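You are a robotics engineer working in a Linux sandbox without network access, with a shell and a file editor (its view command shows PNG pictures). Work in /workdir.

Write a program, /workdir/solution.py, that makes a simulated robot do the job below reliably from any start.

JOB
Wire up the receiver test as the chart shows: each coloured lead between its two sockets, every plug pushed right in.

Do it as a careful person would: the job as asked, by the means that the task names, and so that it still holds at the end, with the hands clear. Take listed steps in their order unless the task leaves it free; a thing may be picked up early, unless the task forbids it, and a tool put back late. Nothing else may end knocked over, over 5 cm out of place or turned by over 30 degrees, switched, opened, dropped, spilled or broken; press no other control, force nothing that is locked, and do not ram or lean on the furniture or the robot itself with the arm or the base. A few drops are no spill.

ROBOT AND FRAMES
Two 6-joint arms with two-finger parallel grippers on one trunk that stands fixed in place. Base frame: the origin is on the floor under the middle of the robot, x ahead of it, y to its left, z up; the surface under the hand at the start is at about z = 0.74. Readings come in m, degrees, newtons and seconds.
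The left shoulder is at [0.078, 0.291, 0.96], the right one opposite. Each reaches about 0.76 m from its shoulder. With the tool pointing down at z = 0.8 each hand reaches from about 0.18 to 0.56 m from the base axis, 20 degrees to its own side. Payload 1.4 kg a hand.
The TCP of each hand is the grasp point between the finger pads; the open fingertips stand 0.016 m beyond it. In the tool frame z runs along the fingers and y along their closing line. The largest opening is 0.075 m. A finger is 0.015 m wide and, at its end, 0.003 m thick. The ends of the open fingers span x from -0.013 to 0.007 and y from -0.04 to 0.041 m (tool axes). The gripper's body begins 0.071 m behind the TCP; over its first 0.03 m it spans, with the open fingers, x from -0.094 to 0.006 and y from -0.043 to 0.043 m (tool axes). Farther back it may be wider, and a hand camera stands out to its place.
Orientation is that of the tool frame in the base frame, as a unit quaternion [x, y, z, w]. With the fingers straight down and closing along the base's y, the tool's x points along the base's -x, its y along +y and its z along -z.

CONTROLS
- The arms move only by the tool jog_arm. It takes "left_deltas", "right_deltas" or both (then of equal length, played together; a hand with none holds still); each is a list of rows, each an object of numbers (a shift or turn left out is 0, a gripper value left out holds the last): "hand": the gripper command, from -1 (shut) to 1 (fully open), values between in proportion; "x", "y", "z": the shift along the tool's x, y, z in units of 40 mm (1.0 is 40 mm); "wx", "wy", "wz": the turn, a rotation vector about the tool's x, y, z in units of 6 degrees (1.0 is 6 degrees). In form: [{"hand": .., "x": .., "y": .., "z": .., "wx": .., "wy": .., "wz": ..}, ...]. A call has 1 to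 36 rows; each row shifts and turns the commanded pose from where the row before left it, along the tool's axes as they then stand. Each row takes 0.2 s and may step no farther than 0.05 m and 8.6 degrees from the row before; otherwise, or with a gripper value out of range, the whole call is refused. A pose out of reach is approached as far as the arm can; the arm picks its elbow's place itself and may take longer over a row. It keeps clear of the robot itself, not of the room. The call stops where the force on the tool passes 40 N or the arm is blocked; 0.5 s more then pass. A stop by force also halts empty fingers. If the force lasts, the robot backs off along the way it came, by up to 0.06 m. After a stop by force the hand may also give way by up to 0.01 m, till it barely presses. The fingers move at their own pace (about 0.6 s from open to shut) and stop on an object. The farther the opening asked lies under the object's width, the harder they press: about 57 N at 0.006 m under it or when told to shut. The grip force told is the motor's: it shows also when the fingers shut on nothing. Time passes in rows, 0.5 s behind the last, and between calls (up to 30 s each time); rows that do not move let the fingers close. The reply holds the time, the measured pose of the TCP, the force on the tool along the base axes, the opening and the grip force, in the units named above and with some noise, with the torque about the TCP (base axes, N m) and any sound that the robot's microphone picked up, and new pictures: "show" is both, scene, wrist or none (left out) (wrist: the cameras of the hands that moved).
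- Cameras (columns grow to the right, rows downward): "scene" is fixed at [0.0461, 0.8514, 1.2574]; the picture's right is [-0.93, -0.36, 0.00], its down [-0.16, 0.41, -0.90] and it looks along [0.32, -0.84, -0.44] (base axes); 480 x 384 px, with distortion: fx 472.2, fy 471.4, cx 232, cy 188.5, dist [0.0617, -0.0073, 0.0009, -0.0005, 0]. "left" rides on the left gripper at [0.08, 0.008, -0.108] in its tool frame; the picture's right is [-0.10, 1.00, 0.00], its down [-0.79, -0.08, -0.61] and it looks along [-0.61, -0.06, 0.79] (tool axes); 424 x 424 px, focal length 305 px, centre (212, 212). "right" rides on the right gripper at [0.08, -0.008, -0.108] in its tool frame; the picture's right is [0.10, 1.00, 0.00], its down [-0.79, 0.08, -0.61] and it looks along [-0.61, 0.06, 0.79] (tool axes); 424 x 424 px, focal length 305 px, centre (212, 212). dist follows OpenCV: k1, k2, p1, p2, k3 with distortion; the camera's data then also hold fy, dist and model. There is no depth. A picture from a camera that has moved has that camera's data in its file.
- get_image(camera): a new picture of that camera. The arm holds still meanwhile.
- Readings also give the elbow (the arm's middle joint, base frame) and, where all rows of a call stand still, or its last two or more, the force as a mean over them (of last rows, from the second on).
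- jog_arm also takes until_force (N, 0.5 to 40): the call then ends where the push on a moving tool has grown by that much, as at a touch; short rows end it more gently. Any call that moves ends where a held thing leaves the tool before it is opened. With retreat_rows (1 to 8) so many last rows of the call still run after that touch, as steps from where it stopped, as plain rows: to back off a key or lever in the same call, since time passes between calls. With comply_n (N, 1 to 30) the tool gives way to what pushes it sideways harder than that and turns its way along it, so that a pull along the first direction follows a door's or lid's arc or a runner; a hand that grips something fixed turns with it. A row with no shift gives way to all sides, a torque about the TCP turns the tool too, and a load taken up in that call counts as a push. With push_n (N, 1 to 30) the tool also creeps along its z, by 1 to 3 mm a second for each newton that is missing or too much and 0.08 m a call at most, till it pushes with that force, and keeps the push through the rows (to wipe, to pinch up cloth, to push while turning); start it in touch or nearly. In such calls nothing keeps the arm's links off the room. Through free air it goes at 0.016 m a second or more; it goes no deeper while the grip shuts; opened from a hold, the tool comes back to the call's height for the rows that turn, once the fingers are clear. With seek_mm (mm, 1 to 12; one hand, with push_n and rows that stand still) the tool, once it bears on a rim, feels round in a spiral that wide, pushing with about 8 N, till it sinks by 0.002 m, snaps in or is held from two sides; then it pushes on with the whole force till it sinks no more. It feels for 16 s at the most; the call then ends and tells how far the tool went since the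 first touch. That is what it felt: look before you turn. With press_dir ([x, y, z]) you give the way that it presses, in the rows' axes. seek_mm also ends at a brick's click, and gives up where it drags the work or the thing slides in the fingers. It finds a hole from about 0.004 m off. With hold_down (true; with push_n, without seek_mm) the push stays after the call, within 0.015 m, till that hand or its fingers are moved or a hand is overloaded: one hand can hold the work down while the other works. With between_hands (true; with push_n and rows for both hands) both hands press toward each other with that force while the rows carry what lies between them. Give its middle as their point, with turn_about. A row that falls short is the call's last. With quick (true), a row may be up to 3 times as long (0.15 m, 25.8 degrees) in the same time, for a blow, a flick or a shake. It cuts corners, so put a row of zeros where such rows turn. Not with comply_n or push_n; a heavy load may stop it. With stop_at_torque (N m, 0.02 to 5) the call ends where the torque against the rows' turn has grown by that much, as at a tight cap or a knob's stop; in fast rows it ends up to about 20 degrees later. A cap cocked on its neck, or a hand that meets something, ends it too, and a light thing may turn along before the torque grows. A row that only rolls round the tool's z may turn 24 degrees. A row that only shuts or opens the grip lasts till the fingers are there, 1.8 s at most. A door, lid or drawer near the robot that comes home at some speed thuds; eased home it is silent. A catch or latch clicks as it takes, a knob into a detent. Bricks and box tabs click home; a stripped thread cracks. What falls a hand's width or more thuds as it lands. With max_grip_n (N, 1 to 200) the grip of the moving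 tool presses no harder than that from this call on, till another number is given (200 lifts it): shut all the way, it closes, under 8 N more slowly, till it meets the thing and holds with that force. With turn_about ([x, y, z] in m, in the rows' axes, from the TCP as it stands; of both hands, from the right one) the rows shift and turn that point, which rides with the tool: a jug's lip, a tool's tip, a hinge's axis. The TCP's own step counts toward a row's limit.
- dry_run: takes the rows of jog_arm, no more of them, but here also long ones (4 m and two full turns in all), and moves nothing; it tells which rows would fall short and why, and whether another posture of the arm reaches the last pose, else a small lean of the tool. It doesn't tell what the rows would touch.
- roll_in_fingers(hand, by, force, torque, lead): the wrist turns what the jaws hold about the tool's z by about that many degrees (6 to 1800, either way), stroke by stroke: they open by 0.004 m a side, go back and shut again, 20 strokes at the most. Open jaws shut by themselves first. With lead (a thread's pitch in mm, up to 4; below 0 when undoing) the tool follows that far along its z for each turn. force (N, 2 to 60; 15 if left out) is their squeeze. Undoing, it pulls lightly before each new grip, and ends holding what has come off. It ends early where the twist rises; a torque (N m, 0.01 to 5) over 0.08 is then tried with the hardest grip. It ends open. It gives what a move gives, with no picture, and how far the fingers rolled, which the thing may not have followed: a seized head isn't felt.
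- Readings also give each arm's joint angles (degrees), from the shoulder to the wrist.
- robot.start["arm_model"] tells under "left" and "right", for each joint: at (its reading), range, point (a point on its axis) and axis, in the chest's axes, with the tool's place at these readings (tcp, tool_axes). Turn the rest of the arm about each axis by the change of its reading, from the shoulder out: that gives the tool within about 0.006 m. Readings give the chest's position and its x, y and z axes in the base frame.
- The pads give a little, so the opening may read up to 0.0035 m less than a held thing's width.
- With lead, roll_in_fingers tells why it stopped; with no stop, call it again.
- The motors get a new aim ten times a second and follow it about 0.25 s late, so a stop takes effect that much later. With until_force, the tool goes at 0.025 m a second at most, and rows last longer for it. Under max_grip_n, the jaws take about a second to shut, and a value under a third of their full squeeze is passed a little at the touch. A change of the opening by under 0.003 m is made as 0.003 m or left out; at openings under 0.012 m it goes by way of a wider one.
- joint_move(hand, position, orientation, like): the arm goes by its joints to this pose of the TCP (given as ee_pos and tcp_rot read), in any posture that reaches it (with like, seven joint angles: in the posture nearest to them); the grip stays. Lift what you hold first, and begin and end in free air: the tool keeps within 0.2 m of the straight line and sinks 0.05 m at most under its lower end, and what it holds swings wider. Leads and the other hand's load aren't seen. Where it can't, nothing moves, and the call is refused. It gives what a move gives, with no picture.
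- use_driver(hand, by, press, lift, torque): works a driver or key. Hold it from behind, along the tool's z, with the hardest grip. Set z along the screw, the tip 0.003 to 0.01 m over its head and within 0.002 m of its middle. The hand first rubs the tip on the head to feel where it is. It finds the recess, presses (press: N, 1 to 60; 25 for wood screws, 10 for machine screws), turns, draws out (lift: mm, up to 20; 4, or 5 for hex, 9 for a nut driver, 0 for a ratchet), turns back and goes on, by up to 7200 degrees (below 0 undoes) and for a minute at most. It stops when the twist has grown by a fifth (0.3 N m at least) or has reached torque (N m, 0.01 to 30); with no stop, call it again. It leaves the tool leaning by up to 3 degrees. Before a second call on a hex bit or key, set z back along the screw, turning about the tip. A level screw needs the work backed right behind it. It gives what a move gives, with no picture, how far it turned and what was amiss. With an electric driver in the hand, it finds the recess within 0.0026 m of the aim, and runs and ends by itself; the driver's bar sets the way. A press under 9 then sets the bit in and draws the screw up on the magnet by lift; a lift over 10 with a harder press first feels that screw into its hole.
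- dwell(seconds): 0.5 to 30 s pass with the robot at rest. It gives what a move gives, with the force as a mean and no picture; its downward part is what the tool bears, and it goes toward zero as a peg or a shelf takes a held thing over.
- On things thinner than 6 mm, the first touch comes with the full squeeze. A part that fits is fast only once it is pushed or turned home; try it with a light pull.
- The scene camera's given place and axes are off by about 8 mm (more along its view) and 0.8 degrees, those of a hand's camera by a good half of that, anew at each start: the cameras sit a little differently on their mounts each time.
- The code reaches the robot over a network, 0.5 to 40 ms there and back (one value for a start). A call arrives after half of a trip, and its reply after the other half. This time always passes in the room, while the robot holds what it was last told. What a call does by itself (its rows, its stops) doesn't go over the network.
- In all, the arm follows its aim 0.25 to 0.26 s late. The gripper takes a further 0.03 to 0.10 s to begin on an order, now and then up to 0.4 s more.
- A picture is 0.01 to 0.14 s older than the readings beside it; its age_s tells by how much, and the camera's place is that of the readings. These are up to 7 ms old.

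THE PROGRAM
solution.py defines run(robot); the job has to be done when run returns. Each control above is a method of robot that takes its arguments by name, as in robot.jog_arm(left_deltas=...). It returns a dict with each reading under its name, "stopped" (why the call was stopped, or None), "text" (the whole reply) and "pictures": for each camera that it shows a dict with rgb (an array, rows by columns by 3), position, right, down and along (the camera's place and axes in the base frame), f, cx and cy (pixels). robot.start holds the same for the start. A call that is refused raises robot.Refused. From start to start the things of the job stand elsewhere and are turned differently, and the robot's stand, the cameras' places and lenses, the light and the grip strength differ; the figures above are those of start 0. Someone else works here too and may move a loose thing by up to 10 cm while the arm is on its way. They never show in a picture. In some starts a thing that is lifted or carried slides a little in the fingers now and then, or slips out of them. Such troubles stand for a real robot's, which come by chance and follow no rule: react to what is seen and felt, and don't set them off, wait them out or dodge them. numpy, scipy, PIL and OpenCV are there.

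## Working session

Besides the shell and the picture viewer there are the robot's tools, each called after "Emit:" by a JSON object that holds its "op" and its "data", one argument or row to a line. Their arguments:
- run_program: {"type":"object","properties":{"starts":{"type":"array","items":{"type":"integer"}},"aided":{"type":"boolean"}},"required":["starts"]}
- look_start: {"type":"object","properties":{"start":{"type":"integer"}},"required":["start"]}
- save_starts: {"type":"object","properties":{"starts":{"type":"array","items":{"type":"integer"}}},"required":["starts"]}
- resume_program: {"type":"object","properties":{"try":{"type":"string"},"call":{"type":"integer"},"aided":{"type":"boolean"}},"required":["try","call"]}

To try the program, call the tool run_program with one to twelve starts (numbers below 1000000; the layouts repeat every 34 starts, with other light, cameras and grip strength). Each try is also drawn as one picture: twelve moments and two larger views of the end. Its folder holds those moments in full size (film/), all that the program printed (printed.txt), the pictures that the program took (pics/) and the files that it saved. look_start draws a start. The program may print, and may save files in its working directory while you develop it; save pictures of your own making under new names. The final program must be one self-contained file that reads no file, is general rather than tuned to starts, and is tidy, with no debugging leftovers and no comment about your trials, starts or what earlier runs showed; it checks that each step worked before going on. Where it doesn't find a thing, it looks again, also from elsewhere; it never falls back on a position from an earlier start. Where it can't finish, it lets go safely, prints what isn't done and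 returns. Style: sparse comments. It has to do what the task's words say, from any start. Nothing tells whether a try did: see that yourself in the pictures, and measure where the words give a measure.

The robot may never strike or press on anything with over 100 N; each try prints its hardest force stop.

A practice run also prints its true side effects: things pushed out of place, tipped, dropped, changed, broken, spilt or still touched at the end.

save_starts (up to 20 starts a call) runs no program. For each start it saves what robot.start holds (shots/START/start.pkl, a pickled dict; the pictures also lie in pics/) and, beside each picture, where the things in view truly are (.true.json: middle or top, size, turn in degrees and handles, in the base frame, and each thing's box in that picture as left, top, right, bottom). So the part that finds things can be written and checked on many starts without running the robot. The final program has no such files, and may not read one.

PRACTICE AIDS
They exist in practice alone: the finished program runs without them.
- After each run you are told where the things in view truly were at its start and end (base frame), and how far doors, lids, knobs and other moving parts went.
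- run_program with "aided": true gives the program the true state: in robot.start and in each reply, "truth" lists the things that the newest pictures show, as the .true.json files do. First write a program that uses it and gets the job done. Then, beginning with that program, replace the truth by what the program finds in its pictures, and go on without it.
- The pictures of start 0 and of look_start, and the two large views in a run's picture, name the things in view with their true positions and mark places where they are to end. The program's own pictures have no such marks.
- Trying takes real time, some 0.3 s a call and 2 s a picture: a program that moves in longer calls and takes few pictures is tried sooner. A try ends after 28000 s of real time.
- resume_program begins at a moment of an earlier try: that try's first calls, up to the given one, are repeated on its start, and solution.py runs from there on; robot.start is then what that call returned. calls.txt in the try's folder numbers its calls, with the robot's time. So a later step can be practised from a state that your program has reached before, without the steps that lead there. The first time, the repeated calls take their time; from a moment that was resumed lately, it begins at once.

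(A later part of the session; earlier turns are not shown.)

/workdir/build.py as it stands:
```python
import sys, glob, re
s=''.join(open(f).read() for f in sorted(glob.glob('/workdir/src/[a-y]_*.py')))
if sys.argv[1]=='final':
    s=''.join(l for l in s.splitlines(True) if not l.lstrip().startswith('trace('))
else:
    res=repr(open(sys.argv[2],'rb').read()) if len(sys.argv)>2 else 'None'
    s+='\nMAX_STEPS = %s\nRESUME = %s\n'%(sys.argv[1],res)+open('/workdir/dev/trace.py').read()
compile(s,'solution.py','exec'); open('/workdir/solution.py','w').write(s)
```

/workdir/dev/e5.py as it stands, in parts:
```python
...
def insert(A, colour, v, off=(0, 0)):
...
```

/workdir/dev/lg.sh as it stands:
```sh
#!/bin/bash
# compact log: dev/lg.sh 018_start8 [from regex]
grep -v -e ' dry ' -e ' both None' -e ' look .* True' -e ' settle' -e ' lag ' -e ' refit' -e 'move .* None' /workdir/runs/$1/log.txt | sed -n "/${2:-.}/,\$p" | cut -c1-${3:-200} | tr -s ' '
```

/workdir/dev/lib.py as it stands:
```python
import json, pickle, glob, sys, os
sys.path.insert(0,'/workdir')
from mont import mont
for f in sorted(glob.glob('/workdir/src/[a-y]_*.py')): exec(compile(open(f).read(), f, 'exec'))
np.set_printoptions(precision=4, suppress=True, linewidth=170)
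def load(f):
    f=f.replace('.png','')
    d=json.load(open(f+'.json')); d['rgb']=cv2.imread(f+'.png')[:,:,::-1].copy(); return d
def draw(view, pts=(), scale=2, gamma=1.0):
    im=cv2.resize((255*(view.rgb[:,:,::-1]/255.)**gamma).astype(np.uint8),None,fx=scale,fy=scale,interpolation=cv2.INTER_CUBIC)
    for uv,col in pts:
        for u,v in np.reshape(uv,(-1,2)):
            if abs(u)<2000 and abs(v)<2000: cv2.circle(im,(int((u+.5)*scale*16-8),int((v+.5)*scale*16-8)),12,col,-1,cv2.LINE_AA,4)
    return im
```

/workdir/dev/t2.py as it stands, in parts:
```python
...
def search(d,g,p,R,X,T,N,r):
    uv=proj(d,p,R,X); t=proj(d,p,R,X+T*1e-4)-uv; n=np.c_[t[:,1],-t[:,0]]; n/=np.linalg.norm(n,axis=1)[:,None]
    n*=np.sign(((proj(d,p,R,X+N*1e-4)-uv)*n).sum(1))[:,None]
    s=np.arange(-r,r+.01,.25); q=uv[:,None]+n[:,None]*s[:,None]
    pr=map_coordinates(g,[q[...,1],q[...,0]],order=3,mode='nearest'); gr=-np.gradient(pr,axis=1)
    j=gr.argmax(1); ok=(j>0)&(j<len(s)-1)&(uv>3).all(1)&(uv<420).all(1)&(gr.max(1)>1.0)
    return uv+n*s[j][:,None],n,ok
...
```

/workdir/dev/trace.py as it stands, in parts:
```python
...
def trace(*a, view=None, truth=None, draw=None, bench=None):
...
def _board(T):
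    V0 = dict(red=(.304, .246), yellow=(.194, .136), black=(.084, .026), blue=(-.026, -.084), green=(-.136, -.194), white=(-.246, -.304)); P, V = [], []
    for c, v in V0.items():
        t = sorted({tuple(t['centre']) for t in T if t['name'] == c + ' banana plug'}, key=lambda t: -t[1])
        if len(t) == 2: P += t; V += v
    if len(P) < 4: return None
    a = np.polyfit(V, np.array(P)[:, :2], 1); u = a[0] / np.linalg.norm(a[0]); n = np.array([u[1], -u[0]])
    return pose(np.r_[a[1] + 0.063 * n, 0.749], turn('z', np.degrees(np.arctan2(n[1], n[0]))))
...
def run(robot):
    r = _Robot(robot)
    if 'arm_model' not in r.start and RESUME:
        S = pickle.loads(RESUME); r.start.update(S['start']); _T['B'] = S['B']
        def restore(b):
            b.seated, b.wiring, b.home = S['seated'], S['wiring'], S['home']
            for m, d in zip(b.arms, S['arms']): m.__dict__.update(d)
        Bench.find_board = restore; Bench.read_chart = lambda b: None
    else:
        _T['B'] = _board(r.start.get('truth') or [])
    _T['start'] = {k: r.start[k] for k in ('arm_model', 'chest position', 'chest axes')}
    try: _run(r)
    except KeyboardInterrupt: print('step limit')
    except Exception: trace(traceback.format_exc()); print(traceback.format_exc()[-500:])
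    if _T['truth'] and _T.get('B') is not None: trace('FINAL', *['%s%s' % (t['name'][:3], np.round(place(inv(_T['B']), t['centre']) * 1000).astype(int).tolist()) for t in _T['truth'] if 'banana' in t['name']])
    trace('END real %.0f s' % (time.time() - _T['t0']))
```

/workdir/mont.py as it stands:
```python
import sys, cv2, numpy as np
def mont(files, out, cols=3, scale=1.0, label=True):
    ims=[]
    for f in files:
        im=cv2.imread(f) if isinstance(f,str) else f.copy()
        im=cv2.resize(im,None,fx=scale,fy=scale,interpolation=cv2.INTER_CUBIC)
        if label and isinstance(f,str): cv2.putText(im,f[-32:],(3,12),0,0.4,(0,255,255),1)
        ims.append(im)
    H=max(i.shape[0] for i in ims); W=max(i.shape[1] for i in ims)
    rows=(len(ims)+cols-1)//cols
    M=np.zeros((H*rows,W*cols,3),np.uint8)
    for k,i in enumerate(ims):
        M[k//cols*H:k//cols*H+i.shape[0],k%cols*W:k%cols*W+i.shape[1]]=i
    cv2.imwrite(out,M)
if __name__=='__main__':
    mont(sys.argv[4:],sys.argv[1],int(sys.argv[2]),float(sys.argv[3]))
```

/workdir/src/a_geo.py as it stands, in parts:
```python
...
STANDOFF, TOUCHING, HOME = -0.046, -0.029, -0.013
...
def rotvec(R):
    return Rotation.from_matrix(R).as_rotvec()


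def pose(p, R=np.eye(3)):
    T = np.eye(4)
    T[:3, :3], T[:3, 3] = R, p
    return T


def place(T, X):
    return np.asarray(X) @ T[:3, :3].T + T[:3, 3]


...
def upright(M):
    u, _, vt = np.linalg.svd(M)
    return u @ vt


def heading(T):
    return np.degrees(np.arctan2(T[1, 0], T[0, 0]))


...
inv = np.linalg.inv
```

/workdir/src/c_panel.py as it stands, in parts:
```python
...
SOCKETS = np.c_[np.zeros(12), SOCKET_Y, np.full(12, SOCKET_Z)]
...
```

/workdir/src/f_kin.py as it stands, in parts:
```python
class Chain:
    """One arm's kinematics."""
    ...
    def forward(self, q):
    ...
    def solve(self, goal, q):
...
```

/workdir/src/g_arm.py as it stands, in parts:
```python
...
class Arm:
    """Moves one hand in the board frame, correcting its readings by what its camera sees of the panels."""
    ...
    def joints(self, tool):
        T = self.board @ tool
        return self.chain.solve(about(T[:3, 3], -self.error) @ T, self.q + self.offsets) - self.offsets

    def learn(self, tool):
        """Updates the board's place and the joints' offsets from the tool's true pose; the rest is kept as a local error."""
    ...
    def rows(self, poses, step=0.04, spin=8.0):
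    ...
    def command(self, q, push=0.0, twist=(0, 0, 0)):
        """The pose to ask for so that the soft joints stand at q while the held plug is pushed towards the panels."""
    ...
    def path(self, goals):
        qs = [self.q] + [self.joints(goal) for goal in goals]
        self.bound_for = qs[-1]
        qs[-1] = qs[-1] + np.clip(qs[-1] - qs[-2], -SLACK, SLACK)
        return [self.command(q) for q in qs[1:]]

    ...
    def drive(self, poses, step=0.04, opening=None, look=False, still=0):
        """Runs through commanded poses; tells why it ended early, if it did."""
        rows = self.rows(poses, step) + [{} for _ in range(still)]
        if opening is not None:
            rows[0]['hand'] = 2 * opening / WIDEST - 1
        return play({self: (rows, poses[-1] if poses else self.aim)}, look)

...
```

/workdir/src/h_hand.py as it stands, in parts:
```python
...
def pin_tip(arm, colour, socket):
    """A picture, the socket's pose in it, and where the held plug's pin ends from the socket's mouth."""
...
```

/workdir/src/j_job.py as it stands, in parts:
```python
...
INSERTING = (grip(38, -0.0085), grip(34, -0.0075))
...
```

View /workdir/v/a.png

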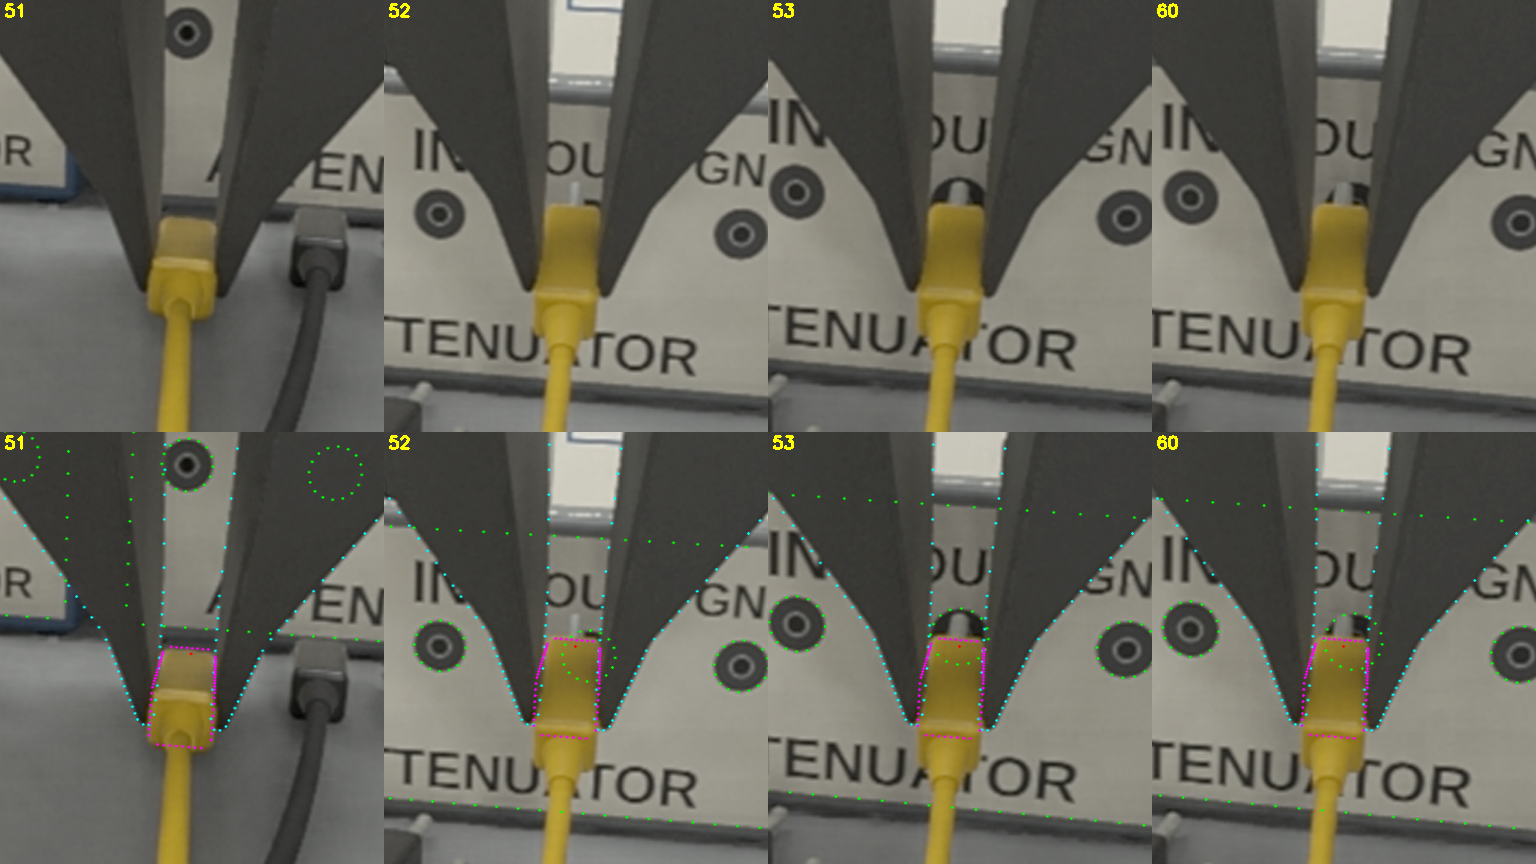

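```bash
cd /workdir
cat > dev/t25.py <<'P'
import sys; sys.path.insert(0,'dev')
from lib import *
def arm_from(run,n,k):
    S=pickle.load(open('runs/%s/state%02d.pkl'%(run,n),'rb'))
    a=Arm.__new__(Arm); a.side=('left','right')[k]; st=S['start']
    chest = pose(st['chest position'], upright(np.array(st['chest axes']).T))
    a.chain=Chain(st['arm_model'][a.side],chest); a.__dict__.update(S['arms'][k]); a.q=a.chain.solve(a.aim,a.chain.zero); a.held=inv(INSERTING[0]); return a
if __name__=='__main__':
  for run,n,k,s in (('022_start38',18,0,0),('022_start64',15,1,11),('022_start64',18,1,8),('022_start41',17,1,11),('022_start59',13,1,10),('022_start67',16,0,3),('022_start43',15,1,11)):
    a=arm_from(run,n,k); q=a.joints(pose(SOCKETS[s]+[HOME,0,0])@INSERTING[0]); T0=a.chain.forward(q)[0]
    print(run,s,np.round(np.degrees(q)))
    for f in (2,22,24):
        T=a.command(q,f); print('   ',f,np.round(np.degrees(a.chain.solve(T,q)-q),1),np.round((T-T0)[:3,3]*1000),np.round(np.linalg.norm((T-T0)[:3,3])*1000),np.round(np.degrees(np.linalg.norm(rotvec(T[:3,:3]@T0[:3,:3].T))),1))
P
python3 dev/t25.py
cat > solution.py <<'P'
import numpy as np
from scipy.spatial.transform import Rotation as Rot
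np.set_printoptions(precision=4, suppress=True, linewidth=160)
def R(p): return Rot.from_euler('y', 180 - p, degrees=True).as_matrix()
def row(d, Rm): return dict(zip('xyz', (np.array(d) @ Rm / 0.04).tolist()))
def run(robot):
    f = open('log.txt', 'w')
    def P(*a): print(*a, file=f, flush=True)
    M = R(38); q = Rot.from_matrix(M).as_quat().tolist()
    def probe(side, d=(-0.15, 0, 0)):
        t = robot.dry_run(**{side + '_deltas': [row(d, M)]})['text']; return t[t.find('(row'):][:90]
    def show(tag, r):
        P(tag, r['time'], r['stopped'], [l for l in r['text'].split('\n') if 'reach' in l or 'short' in l], np.array(r['left_ee_pos']), np.array(r['right_ee_pos'])); P('    L', probe('left')); P('    R', probe('right'))
    for s, y in (('left', .2), ('right', -.2)):
        r = robot.joint_move(hand=s, position=[0.31, y, 0.95], orientation=q)
    for s, y in (('left', .2), ('right', -.2)):
        r = robot.joint_move(hand=s, position=[0.345, y, 0.80], orientation=q)
    show('jm', r); P(r['text']); P(list(r.keys()))
    r = robot.jog_arm(left_deltas=[row((-0.02, 0, 0), M)] * 2 + [row((0.005, 0, 0), M)] * 3, right_deltas=[row((-0.003, 0, 0), M)] * 5); show('short', r); P(r['text'])
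    r = robot.jog_arm(left_deltas=[{}]); show('zero', r)
    r = robot.jog_arm(left_deltas=[row((0, 0, 0.01), M)]); show('up', r)
    r = robot.jog_arm(left_deltas=[row((0.02, 0, 0), M)]); show('fwd', r)
    r = robot.jog_arm(left_deltas=[row((-0.03, 0.03, 0), M)]); show('diag', r)
    r = robot.joint_move(hand='left', position=[0.345, 0.2, 0.80], orientation=q); show('jm', r)
    for y in (-0.05, 0.05, 0.15, 0.25, 0.33, 0.4):
        out = []
        for z in (0.77, 0.8, 0.815, 0.83, 0.845, 0.86, 0.88):
            t = robot.dry_run(left_deltas=[row((0.03, y - 0.2, z - 0.8), M), row((-0.15, 0, 0), M)])['text']
            import re; m = re.search(r'row (\d): (.*?); short by ([\d.]+)', t)
            out.append(m and (m[1], m[2][-9:], round(0.225 + float(m[3]), 3)))
        P(y, *out)
P
```

```text
022_start38 0 [ -3.   4. 149.  -7.  87.  -2.]
    2 [-0.1  0.2 -0.9 -2.5 -0.1 -0.1] [16.  1.  8.] 18.0 3.2
    22 [  0.1  -2.   -7.  -28.9  -0.8  -0.1] [137.   6. 134.] 192.0 37.9
    24 [  0.1  -2.3  -7.6 -31.5  -0.8  -0.1] [145.   6. 150.] 209.0 41.4
022_start64 11 [ 12.   8. 144.  -7.  97.  11.]
    2 [ 0.3 -0.1 -0.7 -2.1  0.6  0.2] [13.  3.  8.] 15.0 2.9
    22 [ -0.6  -2.3  -6.5 -27.8   4.4   0.2] [128.  10. 134.] 186.0 37.0
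    24 [ -0.7  -2.5  -7.1 -30.4   4.8   0.2] [136.   9. 149.] 202.0 40.4
022_start64 8 [ 35.  19. 129.   3. 110.  30.]
    2 [-0.3 -2.8  4.2 -3.9  0.8 -0.1] [-4. -8.  3.] 10.0 2.6
    22 [ -3.   -4.6  -0.5 -25.5  10.8  -0.1] [101.   4. 102.] 143.0 33.2
    24 [ -3.3  -4.8  -0.9 -27.7  11.8  -0.1] [109.   3. 114.] 157.0 36.2
022_start41 11 [-12.   3. 150. -10.  83.  -9.]
    2 [ 0.2  0.  -1.3 -2.1 -0.5  0.1] [17. -1. 11.] 20.0 3.4
    22 [  0.8  -2.2  -7.2 -28.1  -3.4   0.1] [129. -11. 142.] 192.0 37.8
    24 [  0.9  -2.4  -7.8 -30.7  -3.7   0.1] [136. -11. 158.] 209.0 41.2
022_start59 10 [ -2.  25. 121.  -6.  92.   1.]
    2 [-0.1 -0.6 -0.9 -2.2  0.1  0.1] [16. -1. 15.] 22.0 3.8
    22 [  0.1  -2.9  -6.7 -28.7  -0.5   0.1] [118.  -1. 160.] 199.0 38.3
    24 [  0.1  -3.2  -7.2 -31.3  -0.5   0.1] [124.  -1. 177.] 216.0 41.7
022_start67 3 [ 19.  24. 122.  -1. 101.  13.]
    2 [-0.1 -0.1 -0.7 -2.2  0.8  0.1] [13. -2.  8.] 16.0 3.1
    22 [ -1.9  -2.2  -6.1 -27.1   6.4   0.1] [121.  -5. 135.] 181.0 36.3
    24 [ -2.   -2.4  -6.6 -29.6   7.    0.1] [128.  -4. 150.] 198.0 39.6
022_start43 11 [  2.  18. 130. -11.  90.  -2.]
    2 [-0.2 -0.6 -0.3 -2.7 -0.1 -0.3] [13. -1. 12.] 18.0 3.6
    22 [ -0.3  -2.8  -6.2 -29.1   0.4  -0.3] [112.  -1. 159.] 195.0 38.1
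    24 [ -0.3  -3.1  -6.8 -31.7   0.4  -0.2] [118.  -1. 176.] 212.0 41.6
```

Emit:
{"op": "run_program", "data": {
  "starts": [4],
  "aided": true
}}

```text
start 4: the program ran to its end; ended at 11 s after 66 calls; force stops 0; side effects: none; picture: runs/023_start4/film.png
truly, at the start (base frame, m): red test lead middle [0.236, 0.353, 0.753]; red banana plug middle [0.324, 0.383, 0.756], turned -89.0 degrees; red banana plug middle [0.324, 0.325, 0.756], turned -89.0 degrees; black test lead middle [0.239, 0.133, 0.753]; black banana plug middle [0.326, 0.163, 0.756], turned -89.0 degrees; black banana plug middle [0.327, 0.105, 0.756], turned -89.0 degrees; yellow test lead middle [0.238, 0.243, 0.753]; yellow banana plug middle [0.325, 0.273, 0.756], turned -89.0 degrees; yellow banana plug middle [0.326, 0.215, 0.756], turned -89.0 degrees; green test lead middle [0.242, -0.087, 0.753]; green banana plug middle [0.329, -0.057, 0.756], turned -89.0 degrees; green banana plug middle [0.33, -0.115, 0.756], turned -89.0 degrees; blue test lead middle [0.24, 0.023, 0.753]; blue banana plug middle [0.328, 0.053, 0.756], turned -89.0 degrees; blue banana plug middle [0.328, -0.005, 0.756], turned -89.0 degrees; white test lead middle [0.243, -0.197, 0.753]
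truly, at the end (base frame, m): red test lead middle [0.236, 0.353, 0.753]; red banana plug middle [0.324, 0.383, 0.756], turned -89.0 degrees; red banana plug middle [0.324, 0.325, 0.756], turned -89.0 degrees; black test lead middle [0.239, 0.133, 0.753]; black banana plug middle [0.326, 0.163, 0.756], turned -89.0 degrees; black banana plug middle [0.327, 0.105, 0.756], turned -89.0 degrees; yellow test lead middle [0.238, 0.243, 0.753]; yellow banana plug middle [0.325, 0.273, 0.756], turned -89.0 degrees; yellow banana plug middle [0.326, 0.215, 0.756], turned -89.0 degrees; green test lead middle [0.242, -0.087, 0.753]; green banana plug middle [0.329, -0.057, 0.756], turned -89.0 degrees; green banana plug middle [0.33, -0.115, 0.756], turned -89.0 degrees; blue test lead middle [0.24, 0.023, 0.753]; blue banana plug middle [0.328, 0.053, 0.756], turned -89.0 degrees; blue banana plug middle [0.328, -0.005, 0.756], turned -89.0 degrees; white test lead middle [0.243, -0.197, 0.753]
```

```bash
cd /workdir && cut -c1-330 runs/023_start4/log.txt | grep -v "^left_\|^right_\|^chest\|^truth"
```

```text
jm 4.9 None [] [0.3465 0.1994 0.8031] [ 0.3494 -0.197   0.8053]
    L (row 1: the arm would meet the robot's body; short by 0.125 m and 0.0 degrees; no clear po
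    R (row 1: the arm would meet the robot's body; short by 0.125 m and 0.0 degrees; no clear po
time: 4.9
['stopped', 'text', 'time', 'left_ee_pos', 'left_tcp_rot', 'left_contact_force', 'left_torque', 'left_finger_gap', 'left_finger_force', 'left_joint angles', 'left_elbow', 'right_ee_pos', 'right_tcp_rot', 'right_contact_force', 'right_torque', 'right_finger_gap', 'right_finger_force', 'right_joint angles', 'right_elbow', 'chest p
short 5.9 None ["left hand out of reach, approached as far as the arm can: row 2 (row 2: the arm would meet the robot's body; short by 0.016 m and 0.0 degrees)"] [0.3224 0.1985 0.8   ] [ 0.3396 -0.2     0.7992]
    L (row 1: the arm would meet the robot's body; short by 0.149 m and 0.0 degrees; no clear po
    R (row 1: the arm would meet the robot's body; short by 0.131 m and 0.0 degrees; no clear po
time: 5.9
left hand out of reach, approached as far as the arm can: row 2 (row 2: the arm would meet the robot's body; short by 0.016 m and 0.0 degrees)
left joints allow a turn about the tool's z of: [150.0, -100.0]
right joints allow a turn about the tool's z of: [100.0, -150.0]
zero 6.7 None [] [0.3224 0.1985 0.7999] [ 0.3395 -0.2     0.7992]
    L (row 1: the arm would meet the robot's body; short by 0.149 m and 0.0 degrees; no clear po
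    R (row 1: the arm would meet the robot's body; short by 0.131 m and 0.0 degrees; no clear po
up 7.5 None ["left hand out of reach, approached as far as the arm can: row 1 (row 1: the arm would meet the robot's body; short by 0.007 m and 0.0 degrees)"] [0.3212 0.1993 0.8026] [ 0.3395 -0.2     0.7992]
    L (row 1: the arm would meet the robot's body; short by 0.149 m and 0.0 degrees; no clear po
    R (row 1: the arm would meet the robot's body; short by 0.131 m and 0.0 degrees; no clear po
fwd 8.3 None [] [0.3391 0.2005 0.8019] [ 0.3394 -0.2     0.7992]
    L (row 1: the arm would meet the robot's body; short by 0.128 m and 0.0 degrees; no clear po
    R (row 1: the arm would meet the robot's body; short by 0.131 m and 0.0 degrees; no clear po
diag 9.1 None ["left hand out of reach, approached as far as the arm can: row 1 (row 1: the arm would meet the robot's body; short by 0.012 m and 0.0 degrees)"] [0.3232 0.2208 0.8038] [ 0.3394 -0.1998  0.7992]
    L (row 1: the arm would meet the robot's body; short by 0.15 m and 0.0 degrees; no clear pos
    R (row 1: the arm would meet the robot's body; short by 0.131 m and 0.0 degrees; no clear po
jm 9.9 None [] [0.3423 0.2014 0.7994] [ 0.3394 -0.2002  0.7992]
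    L (row 1: the arm would meet the robot's body; short by 0.125 m and 0.0 degrees; no clear po
    R (row 1: the arm would meet the robot's body; short by 0.131 m and 0.0 degrees; no clear po
-0.05 ('2', "ot's body", 0.321) ('2', "ot's body", 0.321) ('2', "ot's body", 0.321) ('2', 'other arm', 0.37) None None None
0.05 ('2', "ot's body", 0.32) ('2', "ot's body", 0.32) ('2', "ot's body", 0.32) ('2', "ot's body", 0.309) None None None
0.15 ('2', "ot's body", 0.321) ('2', "ot's body", 0.321) ('2', "ot's body", 0.321) ('2', "ot's body", 0.304) None None None
0.25 ('2', "ot's body", 0.321) ('2', "ot's body", 0.321) ('2', "ot's body", 0.321) ('2', "ot's body", 0.304) ('2', "ot's body", 0.258) ('2', "ot's body", 0.252) ('2', "ot's body", 0.266)
0.33 ('2', "ot's body", 0.32) ('2', "ot's body", 0.32) ('2', "ot's body", 0.32) ('2', "ot's body", 0.306) ('2', "ot's body", 0.259) ('2', "ot's body", 0.256) ('2', "ot's body", 0.27)
0.4 ('2', "ot's body", 0.322) ('2', "ot's body", 0.322) ('2', "ot's body", 0.322) ('2', "ot's body", 0.309) None None None
```

```bash
cd /workdir
python3 build.py 1 runs/022_start43/state15.pkl && python3 - <<'P'
s=open('/workdir/solution.py').read()
s+='''
def push_home(arm, colour, socket, view, hole, tip):
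    for force, n in ((22, 3), (22, 3), (18, 20), (20, 20), (21, 20), (22, 20), (23, 20), (24, 20), (25, 20)):
        arm.learn(view.tool)
        tool_at = lambda x: hole @ pose([x, *tip[1:]]) @ inv(arm.held)
        home = arm.joints(tool_at(HOME))
        up = [arm.command(arm.joints(tool_at(min(HOME, TOUCHING + f / 750))), f) for f in np.arange(10, force, 4)] + [arm.command(home, force)]
        k = len(arm.rows(up)); q0 = arm.q
        arm.drive(up + [up[-1]] * n + [arm.command(home, f) for f in np.linspace(force - 4, 2, 4)], look=True)
        trace('TRIAL', force, n, 'ramp rows', k, np.round(np.degrees(arm.chain.solve(up[-1], home) - arm.q), 1), np.round(np.linalg.norm((up[-1] - arm.read)[:3, 3]), 3), arm.reply['stopped'])
        if arm.reply['stopped']: trace(arm.reply['text'][:900]); raise KeyboardInterrupt
        view, hole, tip = pin_tip(arm, colour, socket)
    raise KeyboardInterrupt
'''
open('/workdir/solution.py','w').write(s)
P
```

```text
(no output)
```

Emit:
{"op": "resume_program", "data": {
  "try": "022_start43",
  "call": 234,
  "aided": true
}}

```text
start 43: the program ran to its end; ended at 439 s after 6 calls; force stops 0; side effects: none; picture: runs/024_start43/film.png
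truly, at the start (base frame, m): red test lead middle [0.348, 0.216, 0.753]; red banana plug middle [0.435, 0.246, 0.756], turned -89.0 degrees; red banana plug middle [0.435, 0.188, 0.756], turned -89.0 degrees; black test lead middle [0.35, -0.004, 0.753]; black banana plug middle [0.437, 0.026, 0.756], turned -89.0 degrees; black banana plug middle [0.438, -0.032, 0.756], turned -89.0 degrees; yellow test lead middle [0.349, 0.106, 0.753]; yellow banana plug middle [0.436, 0.136, 0.756], turned -89.0 degrees; yellow banana plug middle [0.437, 0.078, 0.756], turned -89.0 degrees; green test lead middle [0.353, -0.224, 0.753]; green banana plug middle [0.44, -0.194, 0.756], turned -89.0 degrees; green banana plug middle [0.441, -0.252, 0.756], turned -89.0 degrees; blue test lead middle [0.352, -0.114, 0.753]; blue banana plug middle [0.439, -0.084, 0.756], turned -89.0 degrees; blue banana plug middle [0.44, -0.142, 0.756], turned -89.0 degrees; white test lead middle [0.354, -0.334, 0.753]
truly, at the end (base frame, m): red test lead middle [0.414, 0.108, 0.799]; red banana plug middle [0.489, 0.047, 0.802], turned -89.0 degrees; red banana plug middle [0.487, 0.174, 0.802], turned -89.0 degrees; black test lead middle [0.403, 0.109, 0.785]; black banana plug middle [0.487, 0.134, 0.802], turned -89.0 degrees; black banana plug middle [0.488, 0.087, 0.802], turned -89.0 degrees; yellow test lead middle [0.415, -0.041, 0.789]; yellow banana plug middle [0.49, -0.081, 0.802], turned -90.0 degrees; yellow banana plug middle [0.489, 0.006, 0.802], turned -89.0 degrees; green test lead middle [0.414, -0.075, 0.792]; green banana plug middle [0.49, -0.121, 0.802], turned -90.0 degrees; green banana plug middle [0.49, -0.033, 0.802], turned -89.0 degrees; blue test lead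 middle [0.365, -0.163, 0.753]; blue banana plug middle [0.442, -0.149, 0.756], turned -100.0 degrees; blue banana plug middle [0.461, -0.17, 0.756], turned -83.0 degrees; white test lead middle [0.405, -0.226, 0.791]
Stopped: the instruments were not found
Plugs seated: 0 of 12
```

```bash
cd /workdir && ls runs | tail -1; dev/lg.sh $(ls runs | tail -1) SEAT 200
```

```text
024_start43
```

```bash
cd /workdir && sed -i "s/if 'arm_model' not in r.start and RESUME:/if RESUME:/" dev/trace.py solution.py && grep search runs/024_start43/log.txt; sed -n 232,237p runs/022_start43/calls.txt; grep "STEP 15" runs/022_start43/log.txt
```

```text
   2  431.6 search left False True #1
   2  431.6 search right True True #2
   3  433.6 search left False True #3
   3  433.6 search right True True #4
   4  435.1 search left False True #5
   4  435.1 search right False True #6
   5  437.3 search left False True #7
   5  437.3 search right True True #8
232 423.7 s jog_arm
233 425.9 s jog_arm
234 429.3 s jog_arm
235 429.4 s dry_run
236 429.4 s dry_run
237 431.3 s jog_arm
 234  429.3 STEP 15
```

Emit:
{"op": "resume_program", "data": {
  "try": "022_start43",
  "call": 234,
  "aided": true
}}

```text
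start 43: the program ran to its end; ended at 501 s after 24 calls; force stops 0; side effects: wire blue lead b is still touched; picture: runs/025_start43/film.png
truly, at the start (base frame, m): red test lead middle [0.348, 0.216, 0.753]; red banana plug middle [0.435, 0.246, 0.756], turned -89.0 degrees; red banana plug middle [0.435, 0.188, 0.756], turned -89.0 degrees; black test lead middle [0.35, -0.004, 0.753]; black banana plug middle [0.437, 0.026, 0.756], turned -89.0 degrees; black banana plug middle [0.438, -0.032, 0.756], turned -89.0 degrees; yellow test lead middle [0.349, 0.106, 0.753]; yellow banana plug middle [0.436, 0.136, 0.756], turned -89.0 degrees; yellow banana plug middle [0.437, 0.078, 0.756], turned -89.0 degrees; green test lead middle [0.353, -0.224, 0.753]; green banana plug middle [0.44, -0.194, 0.756], turned -89.0 degrees; green banana plug middle [0.441, -0.252, 0.756], turned -89.0 degrees; blue test lead middle [0.352, -0.114, 0.753]; blue banana plug middle [0.439, -0.084, 0.756], turned -89.0 degrees; blue banana plug middle [0.44, -0.142, 0.756], turned -89.0 degrees; white test lead middle [0.354, -0.334, 0.753]
truly, at the end (base frame, m): red test lead middle [0.415, 0.108, 0.799]; red banana plug middle [0.49, 0.047, 0.802], turned -90.0 degrees; red banana plug middle [0.488, 0.174, 0.802], turned -89.0 degrees; black test lead middle [0.404, 0.109, 0.785]; black banana plug middle [0.488, 0.134, 0.802], turned -89.0 degrees; black banana plug middle [0.489, 0.087, 0.802], turned -89.0 degrees; yellow test lead middle [0.416, -0.041, 0.789]; yellow banana plug middle [0.491, -0.081, 0.802], turned -90.0 degrees; yellow banana plug middle [0.49, 0.006, 0.802], turned -89.0 degrees; green test lead middle [0.416,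 -0.076, 0.792]; green banana plug middle [0.492, -0.121, 0.802], turned -90.0 degrees; green banana plug middle [0.491, -0.033, 0.802], turned -89.0 degrees; blue test lead middle [0.397, -0.253, 0.77]; blue banana plug middle [0.45, -0.156, 0.756], turned -45.0 degrees; blue banana plug middle [0.493, -0.29, 0.802], turned -89.0 degrees; white test lead middle [0.406, -0.227, 0.79]
step limit
```

```bash
cd /workdir && ls runs | tail -1; dev/lg.sh $(ls runs | tail -1) SEAT 200
```

```text
025_start43
 6 438.8 SEAT blue [ -44. -112.] 7 11 right
 7 440.7 plug [ -44.4 -112.4 6.1] [-0. 0. 7.] 42 60 | true-est [2.5 0.1 0.9] 90
 8 441.7 plug [ -44.4 -112.5 5.9] [ 0. -0. 7.2] 33 60 | true-est [2.5 0.2 1.1] 90
 11 444.2 gripped 0.0106 23 -2.7 [-1. 0. -0.3] | true-est [1.4 0.5 1.7] 90
 12 447.0 held [-0. 0. -0.1] [ 0. -0. 0.] | true-est [-0.7 0.4 1.9] 90
 13 449.4 tip [ 0.1 -4.4 0.2] drift [ 4.1 -3.5] [0. 0.9 0.1] | true-est [-0.5 -0.2 2.3] 89
 14 451.9 tip [-0.1 -1.2 1. ] drift [ 0.5 -3.3] [0. 0.5 0.2] | true-est [-0.3 -0.3 1.7] 89
 15 454.5 tip [-0. 0.5 1.8] drift [-0.1 -2.8] [0.8 0.9 0.5] | true-est [-0.3 0.1 1.7] 89
 16 457.1 tip [ 5.7 0.1 -0.9] drift [ 0.1 -1.8] [0.3 0.1 0.4] | true-est [-0. 0.4 1.8] 90
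 17 460.4 TEXT heard: snap
 17 460.4 TRIAL 22 3 ramp rows 4 [ -0.2 -2.6 -6.7 -28.4 0.5 -0.3] 0.195 None
 17 460.4 tip [17.3 -0. -0.9] drift [ 0.1 -1.8] [ 0.3 0. -0.2] | true-est [0.4 0.3 1.8] 90
 18 464.0 TRIAL 22 3 ramp rows 5 [ -0.2 -2.6 -6.5 -28.5 0.3 -0.4] 0.193 None
 18 464.0 tip [17.3 -0.1 -0.9] drift [ 0.1 -1.8] [ 0.2 -0.1 -0.2] | true-est [0.3 0.3 1.9] 90
 19 470.2 TRIAL 18 20 ramp rows 4 [ 0. -2.2 -5.2 -23.3 0.5 -0.3] 0.158 None
 19 470.2 tip [17.4 -0.1 -0.8] drift [ 0.1 -1.8] [ 0.2 -0.1 -0.2] | true-est [0.2 0.3 1.9] 90
 20 477.2 TRIAL 20 20 ramp rows 5 [ -0.1 -2.5 -5.8 -25.9 0.5 -0.3] 0.176 None
 20 477.2 tip [17.4 -0. -0.8] drift [ 0.1 -1.8] [ 0.2 -0.1 -0.2] | true-est [0.2 0.3 1.9] 90
 21 484.2 TRIAL 21 20 ramp rows 5 [ -0.1 -2.5 -6.1 -27.3 0.5 -0.4] 0.184 None
 21 484.2 tip [17.3 -0. -0.8] drift [ 0.1 -1.8] [ 0.3 -0.1 -0.1] | true-est [1.2 0.3 1.8] 90
 22 491.2 TRIAL 22 20 ramp rows 5 [ -0.1 -2.7 -6.5 -28.3 0.6 -0.3] 0.193 None
 22 491.2 tip [17.4 -0. -0.7] drift [ 0.1 -1.8] [ 0.3 -0.1 -0.1] | true-est [1.2 0.3 1.8] 90
 23 498.3 TRIAL 23 20 ramp rows 6 [ 0. -2.7 -6.6 -30. 0.8 -0.3] 0.201 None
 23 498.3 tip [17.4 -0. -0.7] drift [ 0.1 -1.8] [ 0.4 -0.1 -0.1] | true-est [2.1 0.3 1.8] 90
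 24 500.6 STOPPED stopped in row 9 (right hand): the arm was blocked; the commanded pose is now the measured one
 24 500.6 TRIAL 24 20 ramp rows 6 [ -0.1 -2.7 -6.5 -32.8 0.7 -0.4] 0.211 stopped in row 9 (right hand): the arm was blocked; the commanded pose is now the measured one
 24 500.6 time: 500.6
left_ee_pos: [0.3036, 0.3113, 0.9552]
left_tcp_rot: [0.016, 0.981, 0.008, 0.192]
left_contact_force: [-0.9, 0.3, -0.2]
left_torque: [0.0, 0.01, -0.02]
left_finger_gap: 0.0177
left_finger_force: 0.0
left_joint angles: [-2.1, -17.1, 0.0, 125.0, 50.0, 89.8, -3.9]
left_elbow: [0.002, 0.2979, 1.2118]
right_ee_pos: [0.4747, -0.2912, 0.8278]
right_tcp_rot: [-0.025, 0.932, 0.001, 0.361]
right_contact_force: [1.6, 0.8, -3.6]
right_torque: [-0.01, 0.15, -0.03]
right_finger_gap: 0.0106
right_finger_force: 56.8
right_joint angles: [1.2, 18.5, 0.0, 129.2, -10.1, 89.6, -1.7]
right_elbow: [0.1639, -0.2979, 1.21]
right joints allow a turn about the tool's z of: [120.0, -120.0]
chest position: [0.0002, -0.0, 0.9602]
chest axes: [[1.0, 0.0001, -0.0001], [-0.0001, 1.0, 0.0], [0.0001, 0.0, 1.0]]
stops so far: 1
stopped in row 9 (right hand): the arm was blocked; the commanded pose is now the mea
 24 500.6 FINAL red[-10, 104, 53] red[-11, 231, 53] bla[-11, 191, 53] bla[-11, 144, 53] yel[-11, -24, 53] yel[-11, 63, 53] gre[-10, -64, 53] gre[-10, 24, 53] blu[-53, -98, 7] blu[-11, -233, 53]
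 24 500.6 END real 171 s
```

```bash
cd /workdir
cat > dev/t26.py <<'P'
import sys; sys.path.insert(0,'dev')
from t25 import *
exec(open('dev/trace.py').read().split('def _board')[1].split('_run = run')[0].join(['def _board','']))
rows=[]
for s in range(34):
    T=[]
    for f in glob.glob('shots/%d/pics/*.true.json'%s):
        j=json.load(open(f)); T+= j if isinstance(j,list) else j.get('things',j.get('truth',[]))
    B=_board(T)
    if B is not None: rows.append((round(place(B,SOCKETS)[:,0].min(),3),s,round(B[0,3],3),round(B[1,3],3),round(heading(B),1)))
print(sorted(rows)[:9]); print(sorted(rows)[-5:], len(rows))
for run in sorted(glob.glob('runs/02[12]_*')):
    run=run[5:]; S=pickle.load(open('runs/%s/state05.pkl'%run,'rb')); out=[]
    for k,ss in ((0,(0,3,6)),(1,(5,8,11))):
        a=arm_from(run,12,k)
        for s in ss:
            T=a.command(a.joints(pose(SOCKETS[s]+[TOUCHING,0,0])@INSERTING[0])); c=place(T,[0.08,0,-0.108])
            out.append('%4.0f/%3.0f'%((c[0]-place(S['B'],SOCKETS[s])[0]+0.1757)*1000,c[2]*1000))
    print(run.ljust(12),*out)
P
python3 dev/t26.py
```

```text
[(np.float64(0.386), 11, np.float64(0.39), np.float64(-0.037), np.float64(1.0)), (np.float64(0.388), 4, np.float64(0.39), np.float64(0.08), np.float64(0.7)), (np.float64(0.391), 0, np.float64(0.393), np.float64(0.027), np.float64(-0.3)), (np.float64(0.393), 18, np.float64(0.405), np.float64(0.079), np.float64(-3.2)), (np.float64(0.394), 7, np.float64(0.399), np.float64(-0.12), np.float64(-1.2)), (np.float64(0.394), 22, np.float64(0.397), np.float64(-0.023), np.float64(0.7)), (np.float64(0.403), 3, np.float64(0.415), np.float64(0.014), np.float64(-3.2)), (np.float64(0.412), 30, np.float64(0.416), np.float64(-0.009), np.float64(-0.9)), (np.float64(0.433), 1, np.float64(0.437), np.float64(-0.076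), np.float64(-1.0))]
[(np.float64(0.509), 28, np.float64(0.514), np.float64(-0.132), np.float64(-1.3)), (np.float64(0.53), 2, np.float64(0.53), np.float64(0.089), np.float64(-0.2)), (np.float64(0.531), 19, np.float64(0.532), np.float64(0.017), np.float64(0.2)), (np.float64(0.531), 25, np.float64(0.532), np.float64(-0.124), np.float64(-0.3)), (np.float64(0.539), 6, np.float64(0.544), np.float64(0.068), np.float64(1.3))] 34
021_start1      2/853    3/852    4/851    1/850    0/851    0/851
021_start14    -1/855   -1/855   -1/854    0/851   -1/852   -1/852
021_start3      1/853    1/853    2/853   -4/849   -3/850   -2/850
021_start8     -5/851   -6/850   -8/849   -2/854   -2/854   -1/853
022_start34    -1/851   -0/850   -0/849   -4/854   -2/854   -1/854
022_start38     2/852    3/852    7/852   -9/855   -8/854   -6/853
022_start41    -0/851   -2/851   -3/850    3/851    3/852    3/853
022_start43    -1/853   -3/852   -7/851   -4/853   -3/853   -3/852
022_start45    -4/852   -6/853   -7/854   -5/854   -3/854   -1/854
022_start52    -0/853   -2/853   -6/854   -4/859   -5/857   -4/855
022_start56    -4/852   -4/851   -4/851  -11/851   -6/851   -3/851
022_start59    -7/854   -4/856   -8/856   -3/853   -1/853   -1/854
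022_start64    -3/853   -3/854   -3/854    1/849    0/850   -1/852
022_start67     1/852    0/852   -1/852    2/850    2/851    1/852
```

```bash
cd /workdir && f(){ sed -n "/STEP $2\$/,/STEP $3\$/p" runs/$1/log.txt | grep -v -e " dry " -e " lag " -e both -e sockets -e refit| sed -n '1,/SETBACK/p' | cut -c1-130 | tr -s ' '; }; f 022_start64 16 17; f 022_start59 16 17; f 022_start45 25 26 | head -16
```

```text
 256 448.7 STEP 16
 258 448.7 SEAT blue [-55. -98.] 40 8 right
 259 450.7 move right [ -68. -109. 71.] off [ 5.6 -3.7 6. ] None
 259 450.7 look right True [-2.3 -2.6 1.7] [-0.1 -0.1 0.3] #178
 259 450.7 plug [-54.6 -98. 5.8] [ 0. 0. 40.2] 42 60 | true-est [1.4 1.1 1.2] 90
 260 451.9 move right [ -68. -109. 36.] off [ 2.3 -1.8 6.4] None
 260 451.9 look right True [ 0.6 0.3 -0.1] [-0. -0.1 -0. ] #179
 260 451.9 plug [-54.8 -97.8 5.9] [-0. 0. 41.3] 32 60 | true-est [1.6 0.9 1.1] 90
 261 452.9 settle [-2.4 0.4 1.1]
 262 453.9 move right [ -68. -109. 19.] off [ 1.1 -0.4 7.2] None
 263 454.6 settle [2.6 0.6 2.2]
 264 455.4 settle [-2.5 -2.1 -1.1]
 265 456.1 settle [-3.4 -1.2 -1.5]
 266 457.1 look right True [-6.2 -0.1 2.3] [ 0. 0.4 -0.6] #180
 266 457.1 gripped 0.0108 28 0.0 [-7.3 0. -0. ] | true-est [ 4.1 -1.2 -0.2] 91
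 266 457.1 SETBACK the fingers did not close well on the blue plug
 286 526.6 STEP 16
 288 526.6 SEAT blue [ -43. -112.] 8 11 right
 289 528.6 move right [ -60. -116. 71.] off [12.1 -3. 0.6] None
 289 528.6 look right True [-0.8 -0.5 1.4] [0. 0.5 0. ] #196
 289 528.6 plug [ -42.8 -111.2 6.2] [0. 0. 7.8] 49 60 | true-est [ 1.1 -0.7 0.8] 90
 290 529.6 move right [ -60. -116. 37.] off [10. 0.5 2.5] None
 290 529.6 look right True [ 1. -1.4 -0.2] [ 0.1 -0.3 0.3] #197
 290 529.6 plug [ -42.7 -111.9 6.3] [0. 0. 7.9] 44 60 | true-est [ 1. -0. 0.7] 90
 291 530.6 move right [ -59. -117. 20.] off [8.4 0.7 2.8] None
 292 531.5 look right True [ 0.3 -0. -0.5] [-0.1 -0.4 0.2] #198
 292 531.5 gripped 0.0107 23 -2.5 [8.8 0. 1.8] | true-est [0.6 0.9 0.9] 90
 292 531.5 SETBACK the fingers did not close well on the blue plug
 534 687.1 STEP 25
 536 687.1 SEAT blue [ -38. -101.] 36 8 right
 537 689.1 move right [ -52. -111. 71.] off [ 9.8 -0.5 -1.2] None
 537 689.1 look right True [-1.1 -1.3 -0.1] [-0.4 0.7 -0.1] #272
 537 689.1 plug [ -38.1 -100.3 6.5] [ 0. -0. 36.4] 35 60 | true-est [0.8 0.8 0.5] 90
 538 690.3 move right [ -52. -111. 37.] off [10. 2.4 -0.5] None
 538 690.3 look right True [0.3 0.4 0.9] [ 0. -0.8 -0.1] #273
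 538 690.3 plug [ -38.1 -100.4 6. ] [ 0. -0. 36.5] 32 60 | true-est [0.8 0.9 1. ] 90
 539 691.4 move right [ -52. -111. 20.] off [11.8 5.5 7.4] None
 539 691.4 BLOCKED [11.8 5.5 7.4]
 540 692.3 move right [ -52. -111. 37.] off [ 9. 3.3 -0. ] None
 540 692.3 look right True [-0.1 0.4 -0.7] [ 0.1 -0. 0.2] #274
 540 692.3 plug [ -38.1 -100.4 6.1] [ 0. -0. 36.7] 28 60 | true-est [0.8 0.9 0.9] 90
 541 693.4 move right [ -52. -111. 20.] off [10.9 5.3 7.7] None
 541 693.4 BLOCKED [10.9 5.3 7.7]
 542 694.3 move right [ -52. -111. 37.] off [ 5.3 2.1 -0.6] None
```

```bash
cd /workdir && cat > dev/fixstat.py <<'P'
import sys,glob,re,numpy as np
R={}
for g in sys.argv[1:]:
  for f in sorted(glob.glob('/workdir/runs/%s/log.txt'%g)):
    last=None
    for l in open(f):
        w=l.split()
        if len(w)<3: continue
        v=lambda s:np.array(s.split(),float)
        if w[2]=='look': last=(w[4]=='True',v(re.findall(r'\[(.*?)\]',l)[0]),w[-1])
        if w[2] in('gripped','held','tip','plug') and last:
            m=re.search(r'true-est \[(.*?)\]',l); e=v(m[1]) if m else np.full(3,np.nan)
            R.setdefault(w[2],[]).append((f.split('/')[-2],last,e))
for k,rs in R.items():
    d=np.array([r[1][1] for r in rs if r[1][0]]); e=np.array([r[2] for r in rs if np.linalg.norm(r[2])<20])
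    print(k,len(rs),'nofix',sum(not r[1][0] for r in rs),'jump sd',d.std(0).round(1),'err mean',e.mean(0).round(1),'sd',e.std(0).round(1))
    for r in rs:
        if k in('gripped',) and np.abs(r[1][1]).max()>3.5 or np.abs(r[1][1]).max()>8: print('   ',r[0],r[1][2],r[1][1],r[2])
P
python3 dev/fixstat.py '021_*' '022_start[4-6]*' 022_start34; python3 dev/show.py 022_start64 a.png 3 1.4 179 180 186
```

```text
plug 496 nofix 9 jump sd [1.2 1.2 1. ] err mean [ 0.7 -0.   0.8] sd [1.1 0.7 0.4]
gripped 243 nofix 26 jump sd [1.  0.8 0.5] err mean [ 0.9 -0.   0.5] sd [1.1 0.8 0.6]
    021_start14 #130 [-5.5  1.1  2. ] [ 3.6 -1.4  0.1]
    021_start8 #131 [-7.   0.4  2.5] [ 3.8 -1.8  1.1]
    022_start64 #180 [-6.2 -0.1  2.3] [ 4.1 -1.2 -0.2]
    022_start64 #189 [-5.2 -1.3  1.2] [ 3.3 -2.   0.6]
held 234 nofix 0 jump sd [1.  1.3 1.2] err mean [0.7 0.  0.5] sd [1.1 0.6 0.7]
tip 318 nofix 0 jump sd [1.4 2.1 0.7] err mean [0.7 0.  0.8] sd [1.4 0.5 0.8]
```

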